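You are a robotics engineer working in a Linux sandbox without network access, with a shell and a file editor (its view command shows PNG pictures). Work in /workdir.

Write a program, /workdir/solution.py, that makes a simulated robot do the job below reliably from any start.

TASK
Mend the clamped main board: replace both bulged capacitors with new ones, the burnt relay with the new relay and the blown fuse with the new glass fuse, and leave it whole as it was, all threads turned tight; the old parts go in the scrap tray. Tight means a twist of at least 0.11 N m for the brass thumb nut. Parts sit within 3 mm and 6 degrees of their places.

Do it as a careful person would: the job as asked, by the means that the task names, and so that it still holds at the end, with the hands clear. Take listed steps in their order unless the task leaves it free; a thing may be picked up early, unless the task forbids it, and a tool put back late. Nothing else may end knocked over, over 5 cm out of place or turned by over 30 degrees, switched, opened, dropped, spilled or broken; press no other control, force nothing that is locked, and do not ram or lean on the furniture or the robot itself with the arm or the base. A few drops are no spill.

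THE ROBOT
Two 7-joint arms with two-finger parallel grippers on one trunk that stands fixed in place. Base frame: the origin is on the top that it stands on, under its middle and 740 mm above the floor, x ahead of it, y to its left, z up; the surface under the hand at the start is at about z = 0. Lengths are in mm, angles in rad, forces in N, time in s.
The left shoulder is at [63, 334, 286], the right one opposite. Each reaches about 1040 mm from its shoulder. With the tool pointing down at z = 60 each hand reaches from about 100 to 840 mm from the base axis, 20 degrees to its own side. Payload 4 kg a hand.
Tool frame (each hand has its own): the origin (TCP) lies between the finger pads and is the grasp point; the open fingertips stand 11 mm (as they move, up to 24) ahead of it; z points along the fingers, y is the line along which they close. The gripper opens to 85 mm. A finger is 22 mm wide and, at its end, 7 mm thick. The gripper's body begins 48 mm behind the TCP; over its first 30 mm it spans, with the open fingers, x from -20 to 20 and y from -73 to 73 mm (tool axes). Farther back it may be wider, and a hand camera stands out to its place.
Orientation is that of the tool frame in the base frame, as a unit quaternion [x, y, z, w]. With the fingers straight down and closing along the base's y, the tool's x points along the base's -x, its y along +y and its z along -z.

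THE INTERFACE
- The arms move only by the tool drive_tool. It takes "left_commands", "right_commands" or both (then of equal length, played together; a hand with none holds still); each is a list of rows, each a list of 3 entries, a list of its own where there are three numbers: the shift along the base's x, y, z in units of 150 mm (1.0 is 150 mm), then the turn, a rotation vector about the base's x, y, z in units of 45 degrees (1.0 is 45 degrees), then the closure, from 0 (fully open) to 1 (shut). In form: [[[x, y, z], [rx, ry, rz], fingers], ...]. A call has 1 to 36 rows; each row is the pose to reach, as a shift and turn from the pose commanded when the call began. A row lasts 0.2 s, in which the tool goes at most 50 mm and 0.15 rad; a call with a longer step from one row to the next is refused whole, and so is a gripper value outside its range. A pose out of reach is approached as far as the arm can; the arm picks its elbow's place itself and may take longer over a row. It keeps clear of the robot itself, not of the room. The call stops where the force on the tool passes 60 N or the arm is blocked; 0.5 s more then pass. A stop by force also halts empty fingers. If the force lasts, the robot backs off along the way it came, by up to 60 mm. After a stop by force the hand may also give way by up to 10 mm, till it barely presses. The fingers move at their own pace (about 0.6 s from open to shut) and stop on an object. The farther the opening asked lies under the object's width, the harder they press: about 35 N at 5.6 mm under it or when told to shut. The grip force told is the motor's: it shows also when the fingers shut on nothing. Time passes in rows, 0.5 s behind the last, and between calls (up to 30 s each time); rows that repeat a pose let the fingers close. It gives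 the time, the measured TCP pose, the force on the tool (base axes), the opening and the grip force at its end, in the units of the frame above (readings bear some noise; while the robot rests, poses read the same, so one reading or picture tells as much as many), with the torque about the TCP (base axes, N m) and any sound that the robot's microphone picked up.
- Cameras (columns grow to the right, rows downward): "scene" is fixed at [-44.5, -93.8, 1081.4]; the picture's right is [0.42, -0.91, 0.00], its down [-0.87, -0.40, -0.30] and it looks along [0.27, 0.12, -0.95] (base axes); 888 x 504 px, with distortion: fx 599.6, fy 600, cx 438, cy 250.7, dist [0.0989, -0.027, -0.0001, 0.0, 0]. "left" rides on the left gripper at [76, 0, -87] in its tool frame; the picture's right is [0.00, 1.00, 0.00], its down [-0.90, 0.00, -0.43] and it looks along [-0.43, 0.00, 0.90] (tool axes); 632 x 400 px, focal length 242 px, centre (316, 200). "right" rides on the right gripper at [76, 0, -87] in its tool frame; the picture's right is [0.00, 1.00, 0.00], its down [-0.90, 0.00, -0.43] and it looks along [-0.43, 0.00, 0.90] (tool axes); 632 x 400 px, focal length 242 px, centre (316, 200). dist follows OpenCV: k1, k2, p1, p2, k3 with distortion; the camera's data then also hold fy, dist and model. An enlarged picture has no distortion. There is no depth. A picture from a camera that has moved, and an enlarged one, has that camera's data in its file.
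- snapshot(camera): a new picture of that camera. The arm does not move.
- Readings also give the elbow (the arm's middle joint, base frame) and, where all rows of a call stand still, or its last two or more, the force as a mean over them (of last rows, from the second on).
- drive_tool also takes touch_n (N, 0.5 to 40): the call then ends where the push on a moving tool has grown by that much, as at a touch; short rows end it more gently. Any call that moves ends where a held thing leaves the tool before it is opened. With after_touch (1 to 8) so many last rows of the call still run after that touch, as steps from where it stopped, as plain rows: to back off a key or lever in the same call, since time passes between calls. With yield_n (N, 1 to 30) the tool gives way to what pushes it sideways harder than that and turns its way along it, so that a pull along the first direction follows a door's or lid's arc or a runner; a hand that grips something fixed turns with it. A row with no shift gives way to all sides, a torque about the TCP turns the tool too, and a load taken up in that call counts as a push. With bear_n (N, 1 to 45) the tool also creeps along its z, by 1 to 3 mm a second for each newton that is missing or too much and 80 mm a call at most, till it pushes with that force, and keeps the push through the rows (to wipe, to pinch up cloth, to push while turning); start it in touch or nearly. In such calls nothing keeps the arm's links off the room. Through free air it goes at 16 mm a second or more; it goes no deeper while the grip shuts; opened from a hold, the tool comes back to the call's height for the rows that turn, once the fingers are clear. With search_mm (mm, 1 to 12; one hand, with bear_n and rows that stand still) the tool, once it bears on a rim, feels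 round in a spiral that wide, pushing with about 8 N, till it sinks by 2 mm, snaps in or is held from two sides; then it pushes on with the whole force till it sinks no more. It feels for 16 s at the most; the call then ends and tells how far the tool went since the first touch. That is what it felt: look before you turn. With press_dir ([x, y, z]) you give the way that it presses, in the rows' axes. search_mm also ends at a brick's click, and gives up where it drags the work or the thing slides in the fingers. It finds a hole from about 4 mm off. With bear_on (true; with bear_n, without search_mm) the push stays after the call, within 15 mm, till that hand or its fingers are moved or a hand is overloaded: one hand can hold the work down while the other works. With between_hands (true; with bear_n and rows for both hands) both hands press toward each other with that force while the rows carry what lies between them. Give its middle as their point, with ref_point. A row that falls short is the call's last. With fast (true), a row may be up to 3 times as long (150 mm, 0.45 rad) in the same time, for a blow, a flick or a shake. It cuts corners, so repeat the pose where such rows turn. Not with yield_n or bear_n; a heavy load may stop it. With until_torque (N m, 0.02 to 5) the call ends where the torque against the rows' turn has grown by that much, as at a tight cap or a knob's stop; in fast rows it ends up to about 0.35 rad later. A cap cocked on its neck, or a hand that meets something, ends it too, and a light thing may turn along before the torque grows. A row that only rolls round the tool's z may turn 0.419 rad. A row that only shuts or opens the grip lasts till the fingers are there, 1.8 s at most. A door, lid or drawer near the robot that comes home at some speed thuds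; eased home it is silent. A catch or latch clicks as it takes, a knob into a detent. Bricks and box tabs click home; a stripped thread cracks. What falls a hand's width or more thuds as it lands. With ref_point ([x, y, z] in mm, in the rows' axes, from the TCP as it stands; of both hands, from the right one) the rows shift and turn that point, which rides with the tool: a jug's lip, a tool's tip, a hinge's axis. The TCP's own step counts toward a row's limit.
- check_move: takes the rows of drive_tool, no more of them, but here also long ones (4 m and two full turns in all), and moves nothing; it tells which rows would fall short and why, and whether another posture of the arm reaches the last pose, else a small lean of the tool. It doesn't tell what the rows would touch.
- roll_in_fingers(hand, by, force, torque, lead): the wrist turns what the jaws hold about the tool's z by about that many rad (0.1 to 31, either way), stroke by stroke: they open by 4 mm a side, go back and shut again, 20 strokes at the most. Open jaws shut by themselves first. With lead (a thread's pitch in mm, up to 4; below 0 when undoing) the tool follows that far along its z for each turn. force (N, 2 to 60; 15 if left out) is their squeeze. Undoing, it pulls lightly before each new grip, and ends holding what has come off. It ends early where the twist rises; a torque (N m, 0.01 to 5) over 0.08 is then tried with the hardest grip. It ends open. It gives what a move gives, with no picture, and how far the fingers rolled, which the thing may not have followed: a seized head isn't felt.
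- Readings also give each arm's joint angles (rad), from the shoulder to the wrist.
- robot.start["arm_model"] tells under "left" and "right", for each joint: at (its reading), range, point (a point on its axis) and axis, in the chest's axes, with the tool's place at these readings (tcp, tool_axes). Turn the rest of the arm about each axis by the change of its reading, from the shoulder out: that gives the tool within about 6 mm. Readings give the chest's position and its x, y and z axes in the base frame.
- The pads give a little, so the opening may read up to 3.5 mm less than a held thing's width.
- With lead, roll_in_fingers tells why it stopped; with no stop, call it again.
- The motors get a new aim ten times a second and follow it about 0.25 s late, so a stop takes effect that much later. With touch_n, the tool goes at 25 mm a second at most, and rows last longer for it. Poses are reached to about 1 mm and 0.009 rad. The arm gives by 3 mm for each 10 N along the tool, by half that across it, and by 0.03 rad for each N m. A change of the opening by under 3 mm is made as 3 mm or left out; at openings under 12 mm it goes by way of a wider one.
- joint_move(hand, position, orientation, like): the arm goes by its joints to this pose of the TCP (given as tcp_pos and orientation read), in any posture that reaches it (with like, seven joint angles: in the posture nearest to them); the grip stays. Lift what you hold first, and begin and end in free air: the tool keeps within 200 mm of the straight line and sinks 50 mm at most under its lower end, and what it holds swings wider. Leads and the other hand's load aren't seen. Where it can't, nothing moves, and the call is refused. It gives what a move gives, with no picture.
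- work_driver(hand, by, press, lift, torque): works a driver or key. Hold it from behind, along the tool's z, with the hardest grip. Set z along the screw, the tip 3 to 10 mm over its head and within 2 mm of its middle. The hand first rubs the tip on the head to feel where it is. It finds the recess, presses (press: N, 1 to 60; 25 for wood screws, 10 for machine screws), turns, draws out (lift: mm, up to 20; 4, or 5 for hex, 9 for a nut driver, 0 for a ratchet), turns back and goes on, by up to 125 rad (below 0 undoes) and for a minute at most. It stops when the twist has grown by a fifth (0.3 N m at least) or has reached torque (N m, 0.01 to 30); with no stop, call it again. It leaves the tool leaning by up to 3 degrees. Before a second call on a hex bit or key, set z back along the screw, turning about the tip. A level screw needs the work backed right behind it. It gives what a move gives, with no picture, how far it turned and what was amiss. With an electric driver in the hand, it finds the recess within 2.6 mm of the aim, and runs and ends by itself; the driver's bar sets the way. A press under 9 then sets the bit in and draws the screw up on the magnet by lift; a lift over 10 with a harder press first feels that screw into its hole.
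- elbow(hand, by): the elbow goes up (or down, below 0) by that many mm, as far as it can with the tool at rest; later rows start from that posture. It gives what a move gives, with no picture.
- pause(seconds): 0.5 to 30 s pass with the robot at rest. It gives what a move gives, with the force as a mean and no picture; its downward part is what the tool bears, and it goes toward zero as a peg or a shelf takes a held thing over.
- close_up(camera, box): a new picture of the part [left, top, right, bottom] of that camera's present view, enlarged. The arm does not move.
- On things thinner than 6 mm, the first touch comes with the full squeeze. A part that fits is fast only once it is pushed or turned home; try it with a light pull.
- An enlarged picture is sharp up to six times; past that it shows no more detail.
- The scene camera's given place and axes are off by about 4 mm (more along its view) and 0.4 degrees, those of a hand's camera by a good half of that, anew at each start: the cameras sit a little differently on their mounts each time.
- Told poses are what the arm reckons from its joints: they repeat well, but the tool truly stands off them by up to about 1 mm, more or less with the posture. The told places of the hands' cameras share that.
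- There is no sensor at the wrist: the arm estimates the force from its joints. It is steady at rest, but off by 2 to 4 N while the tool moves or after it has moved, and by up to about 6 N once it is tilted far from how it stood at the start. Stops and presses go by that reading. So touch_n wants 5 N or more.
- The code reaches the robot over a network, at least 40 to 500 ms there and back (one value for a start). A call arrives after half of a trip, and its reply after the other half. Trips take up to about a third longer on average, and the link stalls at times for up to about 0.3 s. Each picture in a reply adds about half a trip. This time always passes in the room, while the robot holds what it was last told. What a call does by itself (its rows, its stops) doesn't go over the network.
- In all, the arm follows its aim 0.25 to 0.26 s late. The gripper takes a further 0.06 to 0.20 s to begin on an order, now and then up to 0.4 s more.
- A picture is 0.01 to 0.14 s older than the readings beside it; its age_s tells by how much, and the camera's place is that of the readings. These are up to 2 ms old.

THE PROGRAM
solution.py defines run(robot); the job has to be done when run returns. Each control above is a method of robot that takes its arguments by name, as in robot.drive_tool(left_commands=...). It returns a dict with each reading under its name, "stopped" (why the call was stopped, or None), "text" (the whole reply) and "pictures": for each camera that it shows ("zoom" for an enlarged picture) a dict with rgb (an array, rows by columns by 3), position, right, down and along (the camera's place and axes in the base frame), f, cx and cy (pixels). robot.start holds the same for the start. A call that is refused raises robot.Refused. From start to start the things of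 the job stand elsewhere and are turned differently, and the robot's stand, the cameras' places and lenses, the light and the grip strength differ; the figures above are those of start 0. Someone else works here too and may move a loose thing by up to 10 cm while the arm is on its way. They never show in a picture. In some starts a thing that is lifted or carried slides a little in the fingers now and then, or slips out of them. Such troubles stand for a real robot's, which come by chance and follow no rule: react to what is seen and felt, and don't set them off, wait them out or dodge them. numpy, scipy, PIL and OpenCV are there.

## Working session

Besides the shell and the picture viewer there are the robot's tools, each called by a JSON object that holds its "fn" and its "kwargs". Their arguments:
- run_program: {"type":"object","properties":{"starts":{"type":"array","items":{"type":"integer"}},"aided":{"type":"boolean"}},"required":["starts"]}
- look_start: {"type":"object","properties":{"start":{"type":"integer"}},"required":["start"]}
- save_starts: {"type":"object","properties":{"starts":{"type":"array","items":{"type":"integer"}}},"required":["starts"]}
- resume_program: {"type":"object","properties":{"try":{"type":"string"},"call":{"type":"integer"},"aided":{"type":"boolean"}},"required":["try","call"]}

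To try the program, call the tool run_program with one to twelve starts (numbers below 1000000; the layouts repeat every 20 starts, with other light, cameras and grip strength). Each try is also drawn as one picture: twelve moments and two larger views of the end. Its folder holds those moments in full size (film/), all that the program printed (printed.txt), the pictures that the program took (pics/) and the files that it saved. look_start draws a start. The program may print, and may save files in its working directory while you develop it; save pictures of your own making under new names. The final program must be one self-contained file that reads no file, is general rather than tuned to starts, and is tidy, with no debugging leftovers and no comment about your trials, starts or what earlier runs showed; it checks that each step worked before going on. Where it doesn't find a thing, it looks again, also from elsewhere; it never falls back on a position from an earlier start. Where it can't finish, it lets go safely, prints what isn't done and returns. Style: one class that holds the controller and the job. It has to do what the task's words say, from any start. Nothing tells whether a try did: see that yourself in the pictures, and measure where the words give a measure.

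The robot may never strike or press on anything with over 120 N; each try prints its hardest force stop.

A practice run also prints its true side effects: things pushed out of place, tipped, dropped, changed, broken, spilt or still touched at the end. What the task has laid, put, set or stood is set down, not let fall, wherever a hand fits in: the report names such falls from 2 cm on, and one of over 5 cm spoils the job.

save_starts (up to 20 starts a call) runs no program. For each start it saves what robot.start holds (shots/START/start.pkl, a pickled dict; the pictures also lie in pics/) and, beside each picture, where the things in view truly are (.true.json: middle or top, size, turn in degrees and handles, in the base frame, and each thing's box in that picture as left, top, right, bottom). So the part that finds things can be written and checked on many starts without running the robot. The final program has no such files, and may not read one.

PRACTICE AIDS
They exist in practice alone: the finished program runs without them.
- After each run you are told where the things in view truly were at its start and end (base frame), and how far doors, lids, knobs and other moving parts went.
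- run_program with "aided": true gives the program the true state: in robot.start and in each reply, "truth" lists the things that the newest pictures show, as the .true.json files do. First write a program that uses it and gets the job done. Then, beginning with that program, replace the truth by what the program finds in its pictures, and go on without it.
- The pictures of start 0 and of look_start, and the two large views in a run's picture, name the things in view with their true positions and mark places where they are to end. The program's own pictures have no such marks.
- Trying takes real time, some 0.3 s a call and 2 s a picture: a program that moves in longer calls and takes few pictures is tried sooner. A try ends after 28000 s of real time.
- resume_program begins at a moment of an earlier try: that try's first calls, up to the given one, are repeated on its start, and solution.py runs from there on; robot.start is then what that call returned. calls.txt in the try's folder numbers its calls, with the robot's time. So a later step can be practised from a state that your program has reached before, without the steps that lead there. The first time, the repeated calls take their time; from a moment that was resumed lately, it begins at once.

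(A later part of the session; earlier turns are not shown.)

```bash
cd /workdir && cat src/p0_head.py src/p1_motion.py
```

```text
"""Mend the clamped main board with two arms and their hand cameras.

Lengths are in mm, forces in N. A pose is a 4 x 4 matrix in the base frame.
The board's frame lies on the bench under the middle of the shield cover, with y along the cover.
A part's frame lies in the middle of its underside, with z up and its stripe or triangle toward -x.
"""
from itertools import product

import cv2
import numpy as np
from scipy.optimize import least_squares
from scipy.spatial import ConvexHull
from scipy.spatial.transform import Rotation

LEFT, RIGHT = "left", "right"
OTHER = {LEFT: RIGHT, RIGHT: LEFT}
UP = np.array([0.0, 0.0, 1.0])
DOWN = np.diag([-1.0, 1.0, -1.0, 1.0])
RESTING = (0.1, 0.0, 1.55, 0.0, 1.49)  # joints 2 to 6 of an arm that waits
FAR = 40.0  # gaps wider than this all count the same

# The board's drawing, in the board's frame.
BOARD_TOP = 35.5
COVER_TOP = 83.3
STUD_TOP = 90.0
STUDS = (89.0, -89.0)
CAPACITOR_SOCKETS = (54.0, 18.0, -18.0)
RELAY_SOCKET = -54.0
FUSE_SEAT = (-49.0, 0.0, 46.0)
SPARE_FUSE = (-84.0, 0.0, 31.0)  # in the foam's frame
FUSE_RINGS = (0.1, 6.35, 25.65, 31.9)  # where its caps begin and end
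THREAD_PITCH = 0.8
TIGHT = 0.2  # N m
COLLAR = (6.75, 4.0)  # radius and height of the nut's foot
COVER_LIFT, COVER_SLIDE = 13.0, 210.0  # the cover's ends are open, so just over the studs it can slide off

# Half extents along x and y, corner radius and height of each part's body.
BODIES = {
    "capacitor": (11.0, 11.0, 11.0, 40.0),
    "relay": (14.0, 7.0, 0.0, 26.0),
    "fuse": (3.15, 3.15, 3.15, 32.0),
    "nut": (9.2, 9.2, 9.2, 14.0),
    "cover": (26.0, 102.0, 0.0, 47.5),
    "tray": (75.0, 60.0, 12.0, 28.0),
    "foam": (108.5, 26.5, 0.0, 20.0),
}
PINS = {"capacitor": ((-5, 0), (5, 0)), "relay": ((-8, -4), (-8, 4), (8, 0))}
HOLES = {"capacitor": (3.0, 3.0), "relay": (4.6, 2.4)}
PIN_LENGTH = 6.0
FOOT_GRIP = {"capacitor": 14.0, "relay": 10.0}  # how much of a body the fingers cover from below
TOP_GRIP = {"capacitor": 20.0, "relay": 13.0, "nut": 11.5, "cover": 20.0}  # and from above
NEW_PARTS = ("first new capacitor", "second new capacitor", "new relay")
HOVER = 55.0
SEEN = 0.26  # the share of its edges that a thing has to show
OFFSETS = np.array([(0, 0, 0), (0, 0, 0), (0, 1, 0), (0, -1, 0), (1, 0, 0), (-1, 0, 0), (1, 1, 0), (-1, -1, 0), (1, -1, 0),
                    (-1, 1, 0)], float)  # tried in turn where a part misses its place
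DOT_PITCH = np.array([6.667, 6.643])  # of the 6 x 21 dots on the cover

# Each colour's hue among log(red / green) and log(blue / green), the hue's spread, the saturations where the colour
# begins and is full, and the share of these that glare takes away.
COLOURS = {"board": (-43, 0, 0.08, 0.25, 0), "foam": (17, 0, 0.1, 0.2, 0), "tray": (-1, 0, 0.35, 0.6, 0.3),
           "capacitor": (110, 0, 0.16, 0.34, 0), "relay": (-75, 8, 0.2, 0.45, 0.55), "nut": (-76, 3, 0.12, 0.34, 0.3)}

# The board seen from above: colour, height, then x from, x to, y from, y to and weight of each patch.
BOARD_PATTERN = [
    ("board", 36, [(-85, 168, -132, 132, -1), (-65, 148, -112, 112, 1), (-30, 30, -104, 104, 0)]),
    ("board", 83, [(-45, 45, -100, 100, 1), (-26, 26, -100, 100, -2)]),
    ("nut", 95, [(-8, 8, 81, 97, 10), (-8, 8, -97, -81, 10)]),
]

LEAFLET = (210.0, 298.0, 27.0)  # half its width, the length of its face and how far that leans back
LAMP = (90, 310, -610, -490, 765, 1200)

# What stands fixed round the board: x from, x to, y from, y to, height.
FIXTURES = {
    "board": [(-66, 148, -140, 114, 36), (-21, 103, -149, -137, 42), (-21, 103, 112, 123, 42),
              (-21, 103, -170, -147, 8), (-21, 103, 121, 145, 8), (-59, -48, -122, -90, 47),
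              (36, 146, -130, 105, 40), (52, 146, -130, 105, 54)],
    "tall parts": [(68, 142, -122, 97, 98)],
    "clips": [(-56, -42, -18, -10, 50), (-56, -42, 10, 18, 50)],
    "walls": [(435, 900, -900, 1500, 2000), (-900, 900, -900, -610, 2000)],
    "next bench": [(-100, 435, 395, 700, 90), (225, 435, 375, 900, 275), (-300, 435, 640, 1500, 330)],
}


def pose(place=(0, 0, 0), axes=np.eye(3)):
    frame = np.eye(4)
    frame[:3, :3], frame[:3, 3] = axes, place
    return frame


def shift(x=0.0, y=0.0, z=0.0):
    return pose((x, y, z))


def turn(axis, degrees):
    frame = np.eye(4)
    i, j = {"x": (1, 2), "y": (2, 0), "z": (0, 1)}[axis]
    cos, sin = np.cos(np.radians(degrees)), np.sin(np.radians(degrees))
    frame[i, i], frame[i, j], frame[j, i], frame[j, j] = cos, -sin, sin, cos
    return frame


def twist(six):
    """The pose (or stack of poses) that is shifted by three numbers and turned by three more."""
    six = np.asarray(six, float)
    frames = np.tile(np.eye(4), six.shape[:-1] + (1, 1))
    frames[..., :3, :3], frames[..., :3, 3] = Rotation.from_rotvec(six[..., 3:]).as_matrix(), six[..., :3]
    return frames


def inverse(frame):
    return np.linalg.inv(frame)


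def carry(frame, points):
    """Points of a frame (or of a stack of frames) in the frame's parent."""
    return np.asarray(points, float) @ np.swapaxes(frame[..., :3, :3], -1, -2) + (
        frame[:3, 3] if frame.ndim == 2 else frame[..., None, :3, 3])


def difference(start, goal):
    """The shift and the rotation vector that lead from one pose (or stack of poses) to another."""
    rotation = goal[..., :3, :3] @ np.swapaxes(start[..., :3, :3], -1, -2)
    return goal[..., :3, 3] - start[..., :3, 3], Rotation.from_matrix(rotation).as_rotvec()


def norm(vectors):
    return np.linalg.norm(vectors, axis=-1)


def unit(vectors):
    return vectors / np.maximum(norm(vectors), 1e-9)[..., None]


def solid(frame, x0, x1, y0, y1, z0, z1, radius=0.0):
    """A box in a frame, its upright edges rounded by the radius."""
    half = np.array([(x1 - x0) / 2 - radius, (y1 - y0) / 2 - radius, (z1 - z0) / 2])
    return frame @ shift((x0 + x1) / 2, (y0 + y1) / 2, (z0 + z1) / 2), half, radius


def raised(tool, height):
    """A tool's pose drawn back as nearly upward as it can be without sweeping a finger sideways."""
    return shift(*height * unit(UP - tool[2, 1] * tool[:3, 1])) @ tool


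def fingertip(width):
    """How far the fingertips stand ahead of the TCP at this opening."""
    return 23.7 - 0.9 * (57.2 - np.sqrt(57.2 ** 2 - (width / 2 - 4.7) ** 2))


def sample(image, pixels):
    """An image's values at a grid of pixels; zero outside."""
    pixels = np.clip(pixels, -9, 9000).astype(np.float32)
    return cv2.remap(image, pixels[..., 0], pixels[..., 1], cv2.INTER_LINEAR)


def blur(image, radius):
    return cv2.GaussianBlur(image, (0, 0), radius)


def lattice(xs, ys, z=0.0):
    return np.stack(np.broadcast_arrays(np.asarray(xs, float)[:, None], ys, z), axis=-1)


def kind_of(name):
    return name.split()[-1]


def middle_of(name, frame):
    return carry(frame, (0, 0, BODIES[kind_of(name)][3] / 2))


def corners_of(name, frame, spare=0.0):
    half_x, half_y, _, height = BODIES[kind_of(name)]
    return carry(frame, rings(half_x + spare, half_y + spare, 0, -spare, height + spare))


def lowest(name, frame, pins=True):
    """The height of a part's lowest point."""
    kind, up = kind_of(name), frame[2, :3]
    low = -width_of(name, frame, UP) / 2 + up[2] * BODIES[kind][3] / 2
    return frame[2, 3] + min(low, *(up @ (x, y, -PIN_LENGTH) for x, y in PINS.get(kind, ()) if pins), np.inf)


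def width_of(name, frame, direction):
    """How wide a part's body is along a direction."""
    half_x, half_y, radius, height = BODIES[kind_of(name)]
    x, y, z = np.abs(direction @ frame[:3, :3])
    return 2 * ((half_x - radius) * x + (half_y - radius) * y + radius * np.hypot(x, y)) + height * z


def squared(name, frame, direction):
    """A part turned about its middle by the least that lays a face, or its round side, square to a direction."""
    half_x, _, radius, _ = BODIES[kind_of(name)]
    local = direction @ frame[:3, :3]
    if radius == half_x and abs(local[2]) < 0.75:
        normal = unit(local * (1, 1, 0))
    else:
        normal = np.sign(local) * (np.abs(local) == np.abs(local).max())
    rotation = Rotation.align_vectors([direction], [frame[:3, :3] @ normal])[0].as_matrix()
    middle = middle_of(name, frame)
    return pose(middle, rotation) @ shift(*-middle) @ frame


def rings(half_x, half_y, radius, *heights):
    """The corners of a rounded rectangle at some heights."""
    angles = np.radians(np.arange(5, 360, 10))
    around = np.c_[np.cos(angles), np.sin(angles)]
    ring = np.unique(np.sign(around) * (half_x - radius, half_y - radius) + radius * around, axis=0)
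    return np.array([(*corner, z) for z in heights for corner in ring])


def hull_edges(corners, tinted=1):
    """The edges of a convex piece: both ends, the normals to the left and right, and how each edge shows."""
    hull, edges = ConvexHull(corners), []
    for face, (vertices, neighbours) in enumerate(zip(hull.simplices, hull.neighbors)):
        for opposite, neighbour in enumerate(neighbours):
            left, right = hull.equations[[face, neighbour], :3]
            ends = corners[np.delete(vertices, opposite)]
            if neighbour > face and left @ right < 0.9999:
                start, end = ends if np.cross(left, right) @ (ends[1] - ends[0]) > 0 else ends[::-1]
                edges.append((*start, *end, *left, *right, 0.5 * (left @ right < 0.8), tinted, 0))
    return edges


def mark_edges(loops, surface, tinted=1):
    """The same for marks on a surface. Their outlines run with the thing's colour on the left."""
    edges = []
    for loop in loops:
        points, normals = surface(*np.transpose(loop).astype(float))
        edges += [(*start, *end, *normal, *normal, 1, 0, tinted)
                  for start, end, normal in zip(points, np.roll(points, -1, axis=0), normals)]
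    return edges


def end_face(height, facing=1):
    return lambda x, y: (np.c_[x, facing * y, 0 * x + height], np.outer(1 + 0 * x, facing * UP))


def sleeve(radius):
    """A cylinder's side, by height and by arc from its -x side."""
    def surface(z, arc):
        normals = np.c_[-np.cos(arc / radius), np.sin(arc / radius), 0 * z]
        return radius * normals + np.outer(z, UP), normals
    return surface


def oblong(x0, x1, y0, y1, pieces=1):
    return np.r_[np.linspace((x0, y0), (x0, y1), pieces + 1), np.linspace((x1, y1), (x1, y0), pieces + 1)]


def circle(radius, step=15):
    angles = np.radians(np.arange(0, 360, step))
    return radius * np.c_[np.cos(angles), -np.sin(angles)]


def patches(surface, us, vs, white):
    """Points of a surface, their normals and how much white print each has."""
    u, v, _ = lattice(us, vs).reshape(-1, 3).T
    return np.c_[(*surface(u, v), white(u, v))]


def wireframe(step, body, *details):
    """A thing's edges cut into short bits (middle, stride, and on as for an edge): the plain body's, then all."""
    bits = []
    for edges in (body, body + sum(details, [])):
        edges = np.array(edges)
        counts = np.ceil(norm(edges[:, 3:6] - edges[:, :3]) / step).astype(int)
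        shares = np.concatenate([np.arange(count) + 0.5 for count in counts])[:, None]
        edges[:, 3:6] = (edges[:, 3:6] - edges[:, :3]) / counts[:, None]
        edges = np.repeat(edges, counts, axis=0)
        edges[:, :3] += shares * edges[:, 3:6]
        bits.append(edges.astype(np.float32))
    return bits


WIREFRAMES = {
    "capacitor": wireframe(
        2, hull_edges(np.vstack([rings(11, 11, 11, 0.6, 39.4), rings(10.4, 10.4, 10.4, 0, 40)])),
        *(hull_edges(rings(0.6, 0.6, 0.6, -5.7, -0.2)[::5] + (x, y, 0), 0) for x, y in PINS["capacitor"]),
        mark_edges([circle(9)], end_face(40.3)),
        mark_edges([oblong(-7, 7, -0.25, 0.25), oblong(-0.25, 0.25, -7, 7)], end_face(40.3), 0),
        mark_edges([oblong(0.8, 39.2, -6.3, 6.3, 5)], sleeve(11))),
    "relay": wireframe(
        2, hull_edges(rings(13.8, 6.8, 0, 0.2, 25.8)),
        *(hull_edges(rings(1.6, 0.5, 0, -5.4, -0.2) + (x, y, 0), 0) for x, y in PINS["relay"]),
        mark_edges([[(-11, 0), (-4.8, 4.1), (-4.8, -4.1)]], end_face(26))),
    "nut": wireframe(
        2, hull_edges(rings(9.25, 9.25, 9.25, COLLAR[1], 14)), hull_edges(rings(*[COLLAR[0]] * 3, 0, COLLAR[1] - 0.2), 0),
        mark_edges([circle(2.8, 30)], end_face(14), 0), mark_edges([circle(2.8, 30)], end_face(0, -1), 0)),
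    "fuse": wireframe(2, hull_edges(rings(3, 3, 3, 0, 32), 0)),
    "tray": wireframe(6, hull_edges(rings(75, 60, 12, 0, 28))),
    "foam": wireframe(6, hull_edges(rings(108.5, 26.5, 0, 0, 20))),
}
SLEEVE = patches(sleeve(11), np.arange(7, 34, 3), np.arange(-34, 35), lambda _, arc: np.interp(
    np.abs(arc), (0, 2, 5.5, 7, 15.5, 17, 19.4, 21), (0.6, 1, 1, 0, 0, 0.45, 0.45, 0)))  # the stripe and the rating

# The ways that each plain body can rest, and the turns about its middle that change little but its details.
RESTS = {"capacitor": (0, 90), "relay": (0, 90), "nut": (0, 90, 180), "fuse": (90,), "tray": (0,), "foam": (0,)}
LIKENESSES = {
    "capacitor": [turn("x", tilt) @ turn("z", roll) for tilt in (0, 180) for roll in range(0, 360, 3)],
    "relay": [turn("y", tilt) @ turn("z", roll) for tilt in range(0, 360, 90) for roll in (0, 180)],
    "nut": [np.eye(4), shift(z=COLLAR[1]) @ turn("x", 180)],
}


class NoWay(RuntimeError):
    """No collision-free way was found, and nothing has been touched."""


class Mender:
    def __init__(self, robot):
        self.robot = robot
        self.now = dict(robot.start)
        self.random = np.random.default_rng(0)
        self.arms = {hand: self.read_arm(hand) for hand in OTHER}
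        self.aim = {hand: self.tool(hand) for hand in OTHER}
        self.closure = {hand: 0.0 for hand in OTHER}
        self.held = {hand: None for hand in OTHER}  # name, and pose in the tool's frame
        self.grip_width = {hand: 0.0 for hand in OTHER}
        self.mount = {hand: inverse(self.tool(hand)) @ self.told_camera(robot.start["pictures"][hand])
                      for hand in OTHER}
        self.mount_error = {hand: np.eye(4) for hand in OTHER}
        self.cast = {camera: self.colour_cast(picture) for camera, picture in robot.start["pictures"].items()}
        self.board = None
        self.bias = {hand: np.eye(4) for hand in OTHER}  # from the board to where each arm reckons it to be
        self.seats = {}  # where each of the board's parts belongs
        self.things = {}  # the pose of each part that is not in a hand
        self.fitted = set()  # parts that are fast in their places
        self.astray = set()  # parts that have to be looked for
        self.worn = set()  # parts that are to be scrapped
        self.solids = {
            "bench": [solid(np.eye(4), -2000, 2000, -2000, 2000, -500, 0)],
            "trunk": [solid(np.eye(4), -50, 50, -50, 50, 0, 106, 50),
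                      solid(np.eye(4), -120, 83, -26, 26, 0, 108),
                      solid(shift(z=104) @ turn("y", -14), -24, 24, -24, 24, 0, 700, 24),
                      solid(np.eye(4), -320, -20, -120, 120, 640, 950)],
        }

    # ---------------------------------------------------------------- readings
< truncated lines 342-520 >
...p.maximum(x, y), 0) - radius
                gap = np.hypot(np.maximum(flat, 0), np.maximum(z, 0)) + np.minimum(np.maximum(flat, z), 0)
                gaps[which] = np.minimum(gaps[which], gap - radii[which])
        for group in [] if others is None else np.array_split(others, 1 + len(others) // 14):
            first, last = (group[:, :3] - group[:, 3:]).min(axis=0), (group[:, :3] + group[:, 3:]).max(axis=0)
            which = near((first + last) / 2, (last - first) / 2)
            if len(which):
                gap = (norm(centres[which, None] - group[:, :3]) - group[:, 3]).min(axis=1)
                gaps[which] = np.minimum(gaps[which], gap - radii[which])
        return gaps.reshape(balls.shape[:-1])

    def arm_gaps(self, hand, joints, shape, others):
        """The gap of the arm's links to everything, the hand included, for a stack of postures."""
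        tools, points, _ = self.forward(hand, joints)
        links = self.arm_shape(points)
        outer = self.placed(shape[shape[:, 3] > 8.5], tools)
        inner = norm(outer[:, :, None, :3] - links[:, None, :8, :3]) - outer[:, :, None, 3] - links[:, None, :8, 3]
        return np.minimum(self.gaps(links[:, 5:], others=others).min(axis=1), inner.min(axis=(1, 2))), tools

    # ---------------------------------------------------------------- planning

    def rank(self, hand, options, width, skip, others, slack):
        """Of options (cost, poses): those in reach that leave the hand room, best first; all costs; all tracks."""
        if not options:
            return np.zeros(0, int), None, None
        shape = self.hand_shape(self.opening(hand) if width is None else width)
        tracks = self.fill_in(np.array([poses for _, poses in options]))
        room = self.gaps(self.placed(shape, tracks), skip, others)
        costs = np.array([cost for cost, _ in options], float)
        costs += 0.15 * np.maximum(0, 10 - room[:, :, shape[:, 3] > 6].min(axis=(1, 2)))
        room = room.min(axis=(1, 2))
        if self.held[hand]:
            load = self.placed(self.load_shape(hand), tracks[:, 0])
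            room = np.minimum(room, self.gaps(load, skip, others).min(axis=1))
        spans = norm(carry(tracks, [(0, 0, -309)])[:, :, 0] - self.arms[hand]["points"][1])
        usable = np.flatnonzero((room >= slack) & (spans.max(axis=1) < 730) & (spans.min(axis=1) > 250))
        return usable[np.argsort(costs[usable], kind="stable")], costs, tracks

    @staticmethod
    def strain(ease, gap):
        return 0.06 * np.maximum(0, 30 - gap) + 8 * np.maximum(0, 0.3 - ease)

    def postures(self, hand, options, width=None, skip=(), others=None, slack=0.5, batches=8):
        """For options (cost, poses), yields the index and first and last posture of those that work, best first."""
        shape = self.hand_shape(self.opening(hand) if width is None else width)
        others = self.body(OTHER[hand]) if others is None else others
        usable, costs, tracks = self.rank(hand, options, width, skip, others, slack)
        low, high = self.arms[hand]["range"].T
        for first in range(0, min(len(usable), 10 * batches), 10):
            which = np.repeat(usable[first:first + 10], 24)
            seeds = self.random.uniform(low, high, (len(which), 7))
            seeds[:, 1] = np.abs(seeds[:, 1]) / 2
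            seeds[::3] = self.joints(hand) + self.random.normal(0, 0.5, (len(seeds[::3]), 7))
            seeds[::24] = self.joints(hand)
            joints, ease = self.converge(hand, seeds, tracks[which, 0], 40, inset=0.08)
            which, joints = which[ease > 0.08], joints[ease > 0.08]
            if not len(which):
                continue
            passed, ease = self.follow(hand, joints, tracks[which])
            gap = self.arm_gaps(hand, passed.reshape(-1, 7), shape, others)[0].reshape(len(which), -1).min(axis=1)
            travel = np.abs(joints - self.joints(hand)) * [1.5, 1.5, 1.2, 1.2, 0.8, 0.8, 0.4]
            wound = (passed[:, [0, -1]] ** 2 @ [0.05, 0.1, 0.15, 0, 0.15, 0, 0.12]).mean(axis=1)
            total = costs[which] + 0.3 * norm(travel) + wound + self.strain(ease, gap)
            for i in [i for i in np.argsort(total) if ease[i] > 0.08 and gap[i] > 0][:6]:
                yield which[i], passed[i, 0], passed[i, -1]

    def route(self, hand, goal):
        """Postures that lead from the present one to the goal without touching anything, or None."""
        start, others = self.joints(hand), self.body(OTHER[hand])
        shape = np.vstack([self.hand_shape(self.opening(hand)), self.load_shape(hand)])
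        ends = np.array([start, goal])

        def room(joints):
            gap, tools = self.arm_gaps(hand, joints, shape, others)
            return np.minimum(gap, self.gaps(self.placed(shape, tools), others=others).min(axis=1))

        spare = room(ends) - 1

        def free(a, b):
            stride = np.abs(b - a) @ [700, 700, 500, 500, 300, 300, 110]
            joints = np.linspace(a, b, int(stride / 24) + 3)
            wanted = np.minimum(14, (spare + 25 * norm(joints[:, None] - ends)).min(axis=1))
            return all((room(joints[part]) >= wanted[part]).all() for part in (slice(2, None, 5), slice(None)))

        if free(start, goal):
            return [goal]
        tools = self.forward(hand, ends)[0]
        for rise in (40, 90, 160, 260):
            higher = tools.copy()
            higher[:, 2, 3] = np.maximum(tools[:, 2, 3], tools[:, 2, 3].min() + rise)
            path = [start, *self.converge(hand, ends, higher, 15, inset=0.05)[0], goal]
            if all(free(a, b) for a, b in zip(path, path[1:])):
                return self.shortened(path, free)
        path = self.grow_trees(hand, start, goal, free)
        return path and self.shortened(path, free)

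    def grow_trees(self, hand, start, goal, free):
        """Grows random trees of postures from both ends till they meet."""
        low, high = self.arms[hand]["range"].T
        trees = ([[start]], [[goal]])

        def nearest(tree, joints):
            return tree[np.argmin([norm(branch[-1] - joints) for branch in tree])]

        for attempt in range(500):
            side = attempt % 2
            centre = start + (goal - start) * self.random.uniform()
            wish = np.clip(centre + self.random.normal(0, 0.3 + attempt / 400, 7), low + 0.2, high - 0.2)
            branch = nearest(trees[side], wish)
            tip = branch[-1] + (wish - branch[-1]) * min(1, self.random.uniform(0.2, 1) / norm(wish - branch[-1]))
            if free(branch[-1], tip):
                trees[side].append(branch + [tip])
                facing = nearest(trees[1 - side], tip)
                if free(tip, facing[-1]):
                    path = branch + [tip] + facing[::-1]
                    return path[::-1] if side else path
        return None

    @staticmethod
    def shortened(path, free):
        kept, at = [], 0
        while at < len(path) - 1:
            at = next(to for to in range(len(path) - 1, at, -1) if to == at + 1 or free(path[at], path[to]))
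            kept.append(path[at])
        return kept

    # ---------------------------------------------------------------- moving

    def swing(self, hand, goal, splits=2):
        """Goes straight in joint space, in pieces short enough for the tool to keep near a line."""
        start = self.joints(hand)
        tools = self.forward(hand, np.linspace(start, goal, 13))[0]
        places = tools[:, :3, 3]
        bulge = norm(places - np.linspace(places[0], places[-1], 13)).max()
        if bulge > 110 or places[:, 2].min() < min(places[0, 2], places[-1, 2]) - 30:
            return self.swing(hand, (start + goal) / 2, splits) and self.swing(hand, goal, splits)
        try:
            self.call("joint_move", hand=hand, position=places[-1].tolist(), like=goal.tolist(),
                      orientation=Rotation.from_matrix(tools[-1, :3, :3]).as_quat().tolist())
        except self.robot.Refused:
            if np.abs(goal - start).max() < 0.3:
                self.glide(hand, tools[-1])
                return True
            return splits > 0 and self.swing(hand, (start + goal) / 2, splits - 1) and self.swing(hand, goal, splits - 1)
        self.aim[hand] = self.tool(hand) if self.now["stopped"] else tools[-1]
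        self.check_hold(hand)
        if self.now["stopped"]:
            raise RuntimeError(f"the {hand} arm was held up: {self.now['stopped']}")
        return np.abs(self.joints(hand) - goal).max() < 0.25

    def travel(self, hand, goal):
        """Takes the arm to a posture along a free route; tells whether it got there."""
        for _ in range(2):
            if np.abs(goal - self.joints(hand)).max() < 0.004:
                return True
            path = self.route(hand, goal)
            if not path:
                break
            if all(self.swing(hand, joints) for joints in path):
                return True
        return False

    def convey(self, hand, options, width, skip, slack):
        """Carries a part to one of the options along straight lines, as low as is clear; returns its poses or None."""
        others, here = self.body(OTHER[hand]), self.aim[hand]
        shape = np.vstack([self.hand_shape(self.opening(hand)), self.load_shape(hand)])
        ranked = self.rank(hand, options, width, skip, others, slack)[0][:40]
        spare = self.gaps(self.placed(shape, here), others=others).min() - 1
        found = []
        for rise in (0, 15, 35, 60, 100, 150):
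            if not len(ranked) or len(found) > 3:
                break
            firsts = np.array([options[index][1][0] for index in ranked])
            ways = np.stack([np.broadcast_to(here, firsts.shape)] * 2 + [firsts] * 2, axis=1)
            ways[:, 1:3, 2, 3] += rise
            ways[:, 1, 2, 3] = np.maximum(ways[:, 1, 2, 3], ways[:, 2, 2, 3])
            if rise > 15:
                ways[:, 2, 2, 3] = np.maximum(ways[:, 2, 2, 3], ways[:, 1, 2, 3] - rise)
            tracks = self.fill_in(ways)
            room = self.gaps(self.placed(shape, tracks), others=others).min(axis=2)
            places = tracks[:, :, :3, 3]
            wanted = np.minimum(spare + 0.1 * norm(places - places[:, :1]),
                                room[:, -1:] - 1 + 0.1 * norm(places - places[:, -1:]))
            clear = np.flatnonzero((room >= np.minimum(wanted, 9)).all(axis=1))
            if not len(clear):
                continue
            ends = self.fill_in(np.array([options[index][1] for index in ranked[clear]]))
            passed, ease = self.follow(hand, np.tile(self.joints(hand), (len(clear), 1)),
                                       np.concatenate([tracks[clear], ends], axis=1))
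            gap = self.arm_gaps(hand, passed.reshape(-1, 7), shape, others)[0].reshape(len(clear), -1).min(axis=1)
            found += [(options[ranked[i]][0] + rise / 40 + self.strain(ease[k], gap[k]), ranked[i], ways[i])
                      for k, i in enumerate(clear) if ease[k] > 0.12 and gap[k] > 0]
        if not found:
            return None
        _, index, way = min(found, key=lambda each: each[0])
        for step in way[1:]:
            if self.apart(self.aim[hand], step) > 0.5:
                self.glide(hand, step)
        return options[index][1]

    def approach(self, hand, options, width=None, skip=(), slack=0.5):
        """Goes to the first pose of the best option whose poses can all be driven; returns that option's poses."""
        poses = self.convey(hand, options, width, skip, slack) if self.held[hand] else None
        if poses:
            return poses
        for tried, (index, joints, _) in enumerate(self.postures(hand, options, width, skip, slack=slack)):
            if self.travel(hand, joints):
                return options[index][1]
            if tried >= 5:
                break
        raise NoWay(f"the {hand} hand has no free way")

    def play(self, hand, way, rotation, count, dwell=0, pivot=np.zeros(3), **options):
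        """Shifts the tool and turns it about a point (given from the TCP) evenly over so many rows, then dwells."""
        shares = np.minimum(np.arange(1, count + dwell + 1) / count, 1)[:, None]
        turns = Rotation.from_rotvec(rotation * shares)
        shifts = way * shares + pivot - turns.as_matrix() @ pivot
        rows = [[(step / 150).tolist(), (rotation * share / (np.pi / 4)).tolist(), self.closure[hand]]
                for step, share in zip(shifts, shares)]
        self.call("drive_tool", **{hand + "_commands": rows}, **options)
        aim = self.aim[hand]
        self.aim[hand] = pose(aim[:3, 3] + shifts[-1], turns[-1].as_matrix() @ aim[:3, :3])
        if self.now["stopped"]:
            self.aim[hand] = self.tool(hand)
        self.check_hold(hand)

    def drive(self, hand, goal, pace=25.0, dwell=0, **options):
        """Goes straight to a pose, by at most pace mm a row."""
        way, rotation = difference(self.aim[hand], goal)
        count = int(np.clip(np.ceil(max(norm(way) / pace, norm(rotation) / 0.12)), 1, 36 - dwell))
        self.play(hand, way, rotation, count, dwell, **options)

    def glide(self, hand, goal, pace=25.0):
        """Goes straight through free air and makes sure that the tool got there."""
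        for _ in range(2):
            self.drive(hand, goal, pace)
            way, rotation = difference(self.tool(hand), goal)
            if self.now["stopped"]:
                break
            if norm(way) < 2.5 and norm(rotation) < 0.04:
                return
            self.aim[hand] = self.tool(hand)
        raise RuntimeError(f"the {hand} hand was held up: {self.now['stopped']}")

    def settle(self, hand, goal):
        """Trims the aim if the measured pose is further off the goal than the joints' steps explain."""
        for _ in range(2):
            way, rotation = difference(self.tool(hand), goal)
            if norm(way) < 0.8 and norm(rotation) < 0.008:
                break
            self.play(hand, way, rotation, 1 + int(max(norm(way) / 10, norm(rotation) / 0.1)), 1)

    def move_by(self, hand, x=0.0, y=0.0, z=0.0, pace=25.0, dwell=0, **options):
        self.drive(hand, shift(x, y, z) @ self.aim[hand], pace, dwell, **options)

    def set_fingers(self, hand, width):
        self.closure[hand] = float(np.clip(1 - width / 85, 0, 1))
        self.play(hand, np.zeros(3), np.zeros(3), 1)

    def check_hold(self, hand):
        if self.held[hand] and self.opening(hand) < self.grip_width[hand] - 3:
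            name = self.let_go(hand)
            self.astray.add(name)
            raise RuntimeError(f"the {name} slipped out of the {hand} hand")

    def let_go(self, hand):
        """Notes that the hand no longer has its part."""
        (name, grip), self.held[hand] = self.held[hand], None
        self.things[name] = self.tool(hand) @ grip
        return name

    @staticmethod
    def apart(first, second):
        way, rotation = difference(first, second)
        return norm(way) + 30 * norm(rotation)
```

```bash
cd /workdir && sed -n 1,182p src/p1_motion.py
```

```text
    # ---------------------------------------------------------------- readings

    def call(self, control, **arguments):
        reply = getattr(self.robot, control)(**arguments)
        self.now.update(reply)
        return reply

    def tool(self, hand):
        return pose(self.now[hand + "_tcp_pos"], Rotation.from_quat(self.now[hand + "_orientation"]).as_matrix())

    def joints(self, hand):
        return np.array(self.now[hand + "_joint angles"], float)

    def opening(self, hand):
        return float(self.now[hand + "_opening"])

    def force(self, hand):
        return np.array(self.now[hand + "_wrist_force"], float)

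    def height(self, hand):
        return float(self.now[hand + "_tcp_pos"][2])

    def heard(self, *sounds):
        lines = [line for line in self.now["text"].splitlines() if "heard" in line]
        return any(sound in line for line in lines for sound in sounds)

    # ---------------------------------------------------------------- kinematics

    def read_arm(self, hand):
        model, chest = self.robot.start["arm_model"][hand], np.array(self.robot.start["chest position"])
        axes = unit(np.array(model["axis"], float))
        cross = np.cross(axes[:, None], -np.eye(3))
        tool_axes = Rotation.from_matrix(np.array(model["tool_axes"]).T).as_matrix()
        return {"at": np.array(model["at"]), "range": np.array(model["range"]), "axes": axes, "cross": cross,
                "points": np.array(model["point"]) + chest, "tool": pose(np.array(model["tcp"]) + chest, tool_axes)}

    def forward(self, hand, joints):
        """Tool poses, joint points and joint axes for a stack of postures."""
        arm = self.arms[hand]
        angles = (joints - arm["at"])[:, :, None, None]
        steps = np.eye(3) + np.sin(angles) * arm["cross"] + (1 - np.cos(angles)) * (arm["cross"] @ arm["cross"])
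        frames = np.tile(np.eye(4), (len(joints), 1, 1))
        points, axes = np.empty((2, len(joints), 7, 3))
        for i, (point, axis) in enumerate(zip(arm["points"], arm["axes"])):
            points[:, i] = frames[:, :3, :3] @ point + frames[:, :3, 3]
            axes[:, i] = frames[:, :3, :3] @ axis
            frames[:, :3, :3] = frames[:, :3, :3] @ steps[:, i]
            frames[:, :3, 3] = points[:, i] - frames[:, :3, :3] @ point
        return frames @ arm["tool"], points, axes

    def converge(self, hand, joints, goals, rounds, inset=0.0):
        """Least-norm steps toward the goals, as the arm takes them; also how well each posture serves."""
        low, high = self.arms[hand]["range"].T
        for _ in range(rounds):
            tools, points, axes = self.forward(hand, joints)
            way, rotation = difference(tools, goals)
            error = np.hstack([way / 300, rotation])
            jacobian = np.concatenate([np.cross(axes, tools[:, None, :3, 3] - points) / 300, axes], axis=2)
            square = jacobian.transpose(0, 2, 1) @ jacobian
            damping = 1e-5 + 0.02 * (error ** 2).sum(axis=1)[:, None, None]
            step = (jacobian @ np.linalg.solve(square + damping * np.eye(6), error[..., None]))[..., 0]
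            step *= np.minimum(1, 0.5 / np.maximum(np.abs(step).max(axis=1), 1e-9))[:, None]
            joints = np.clip(joints + step, low + inset, high - inset)
        ease = np.minimum(np.sqrt(np.abs(np.linalg.eigvalsh(square)[:, 0])),
                          2 * np.minimum(joints - low, high - joints).min(axis=1))
        return joints, np.where(norm(error) < 0.004, ease, 0.0)

    @staticmethod
    def fill_in(tracks):
        """Tracks of poses with the straight ways between them filled in."""
        filled = [tracks[:, 0]]
        for start, goal in zip(tracks.swapaxes(0, 1), tracks.swapaxes(0, 1)[1:]):
            way, rotation = difference(start, goal)
            count = int(np.ceil(max(norm(way).max() / 14, norm(rotation).max() / 0.2, 1)))
            for share in np.arange(1, count + 1) / count:
                step = start.copy()
                step[:, :3, :3] = Rotation.from_rotvec(rotation * share).as_matrix() @ start[:, :3, :3]
                step[:, :3, 3] += way * share
                filled.append(step)
        return np.stack(filled, axis=1)

    def follow(self, hand, joints, tracks):
        """The postures that the arm passes along filled-in tracks, and the least ease on the way."""
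        passed, least = [], np.ones(len(joints))
        for goals in tracks.swapaxes(0, 1):
            joints, ease = self.converge(hand, joints, goals, 3)
            passed.append(joints)
            least = np.minimum(least, ease)
        return np.stack(passed, axis=1), least

    # ---------------------------------------------------------------- clearance

    @staticmethod
    def hand_shape(width):
        """Balls (x, y, z, radius) that cover the gripper, camera and wrist, in the tool's frame."""
        half, tip, shut = width / 2, fingertip(width), 1 - width / 85
        finger = [(x, half + y, tip, 0) for x in (-11, 0, 11) for y in (0, 6.6)]
        finger += [(x, half + 3.3, tip - back, 3.4) for x in (-8, 8) for back in (4, 12, 21, 30)]
        finger += [(x, half + 10, tip - back, 3.7) for x in (-4, 4) for back in (10, 17, 24, 31)]
        finger += [(x, half + y, tip - back, 6.5) for x in (-8, 8) for y, back in ((9, 41), (17, 46), (25.5, 50))]
        finger += [(x, half + 7, tip - 58, 8) for x in (-13, 13)]
        knuckle, elbow = np.array([half + 25.5, tip - 50]), np.array([65 - 8 * shut, 22 * shut - 86])
        finger += [(x, *(knuckle + (elbow - knuckle) * share), 9) for x in (-7, 7) for share in (0.33, 0.67, 1)]
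        finger += [(0, 21, -75, 26), (62, 24, -153, 31)]
        middle = [(83, 0, -98, 26), (55, 0, -115, 15), (-42, 0, -104, 31), (0, 0, -112, 44), (0, 0, -150, 47),
                  (0, 0, -190, 47), (0, 0, -230, 47), (0, 0, -270, 56), (0, 0, -309, 68)]
        return np.vstack([finger, np.array(finger) * [1, -1, 1, 1], middle])

    @staticmethod
    def part_shape(name):
        """Balls that cover a part, in its own frame."""
        half_x, half_y, _, height = BODIES[kind_of(name)]
        radius = min(half_x, half_y, height / 2, 13)
        low = radius - PIN_LENGTH * (kind_of(name) in PINS)
        spans = ((radius - half_x, half_x - radius), (radius - half_y, half_y - radius), (low, height - radius))
        counts = [int(np.ceil((b - a) / (1.6 * radius))) + 1 for a, b in spans]
        centres = list(product(*(np.linspace(*span, count) for span, count in zip(spans, counts))))
        return np.c_[centres, np.full(len(centres), 1.25 * radius)]

    def load_shape(self, hand):
        """Balls that cover what the hand holds, in the tool's frame."""
        if not self.held[hand]:
            return np.zeros((0, 4))
        name, grip = self.held[hand]
        return self.placed(self.part_shape(name), grip)

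    @staticmethod
    def placed(shape, frames):
        centres = carry(frames, shape[:, :3])
        return np.concatenate([centres, np.broadcast_to(shape[:, 3:], centres.shape[:-1] + (1,))], axis=-1)

    @staticmethod
    def arm_shape(points):
        """Balls over the column (4), the upper arm (7) and the forearm (4) for stacks of joint points."""
        shoulder, elbow, wrist = points[:, 1], points[:, 3], points[:, 5]
        centres = [points[:, 0] * [1, 1, 0] + [0, 0, z] for z in (25, 85, 145, 205)]
        centres += [shoulder + (elbow - shoulder) * share for share in (0, 0.17, 0.33, 0.5, 0.67, 0.83, 1)]
        centres += [elbow + (wrist - elbow) * share for share in (0.2, 0.4, 0.6, 0.8)]
        radii = np.array([58, 58, 58, 64, 80, 76, 68, 64, 68, 78, 86, 78, 66, 60, 66], float)
        return np.concatenate([np.stack(centres, axis=1), np.tile(radii[:, None], (len(points), 1, 1))], axis=2)

    def body(self, hand, joints=None, width=None):
        """Balls over a whole arm, as it stands or in the given posture."""
        tools, points, _ = self.forward(hand, np.array([self.joints(hand) if joints is None else joints]))
        shape = self.hand_shape(self.opening(hand) if width is None else width)
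        if joints is None:
            shape = np.vstack([shape, self.load_shape(hand)])
        return np.vstack([self.arm_shape(points)[0], self.placed(shape, tools[0])])

    def obstacles(self, skip=()):
        found = [each for name, solids in self.solids.items() if name not in skip for each in solids]
        for name, frame in self.things.items():
            if name not in skip and name not in self.astray:
                half_x, half_y, radius, height = BODIES[kind_of(name)]
                if name == "tray":
                    found += [solid(frame, side * half_x - 2.5, side * half_x + 2.5, -half_y, half_y, 0, height)
                              for side in (0.98, -0.98)]
                    found += [solid(frame, -half_x, half_x, side * half_y - 2.5, side * half_y + 2.5, 0, height)
                              for side in (0.98, -0.98)]
                    height = 4
                found.append(solid(frame, -half_x, half_x, -half_y, half_y, 0, height, radius))
        return found

    def gaps(self, balls, skip=(), others=None):
        """The distance from each ball to the nearest obstacle or other ball."""
        centres, radii = balls[..., :3].reshape(-1, 3), balls[..., 3].reshape(-1)
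        gaps = np.full(len(radii), FAR)
        low, high = (centres - radii[:, None] - FAR).T.copy(), (centres + radii[:, None] + FAR).T.copy()

        def near(middle, reach):
            close = (low[2] < middle[2] + reach[2]) & (high[2] > middle[2] - reach[2])
            for axis in (0, 1):
                close &= (low[axis] < middle[axis] + reach[axis]) & (high[axis] > middle[axis] - reach[axis])
            return np.flatnonzero(close)

        for frame, half, radius in self.obstacles(skip):
            which = near(frame[:3, 3], np.abs(frame[:3, :3]) @ half + radius)
            if len(which):
                x, y, z = (np.abs((centres[which] - frame[:3, 3]) @ frame[:3, :3]) - half).T
                flat = np.hypot(np.maximum(x, 0), np.maximum(y, 0)) + np.minimum(np.maximum(x, y), 0) - radius
                gap = np.hypot(np.maximum(flat, 0), np.maximum(z, 0)) + np.minimum(np.maximum(flat, z), 0)
```

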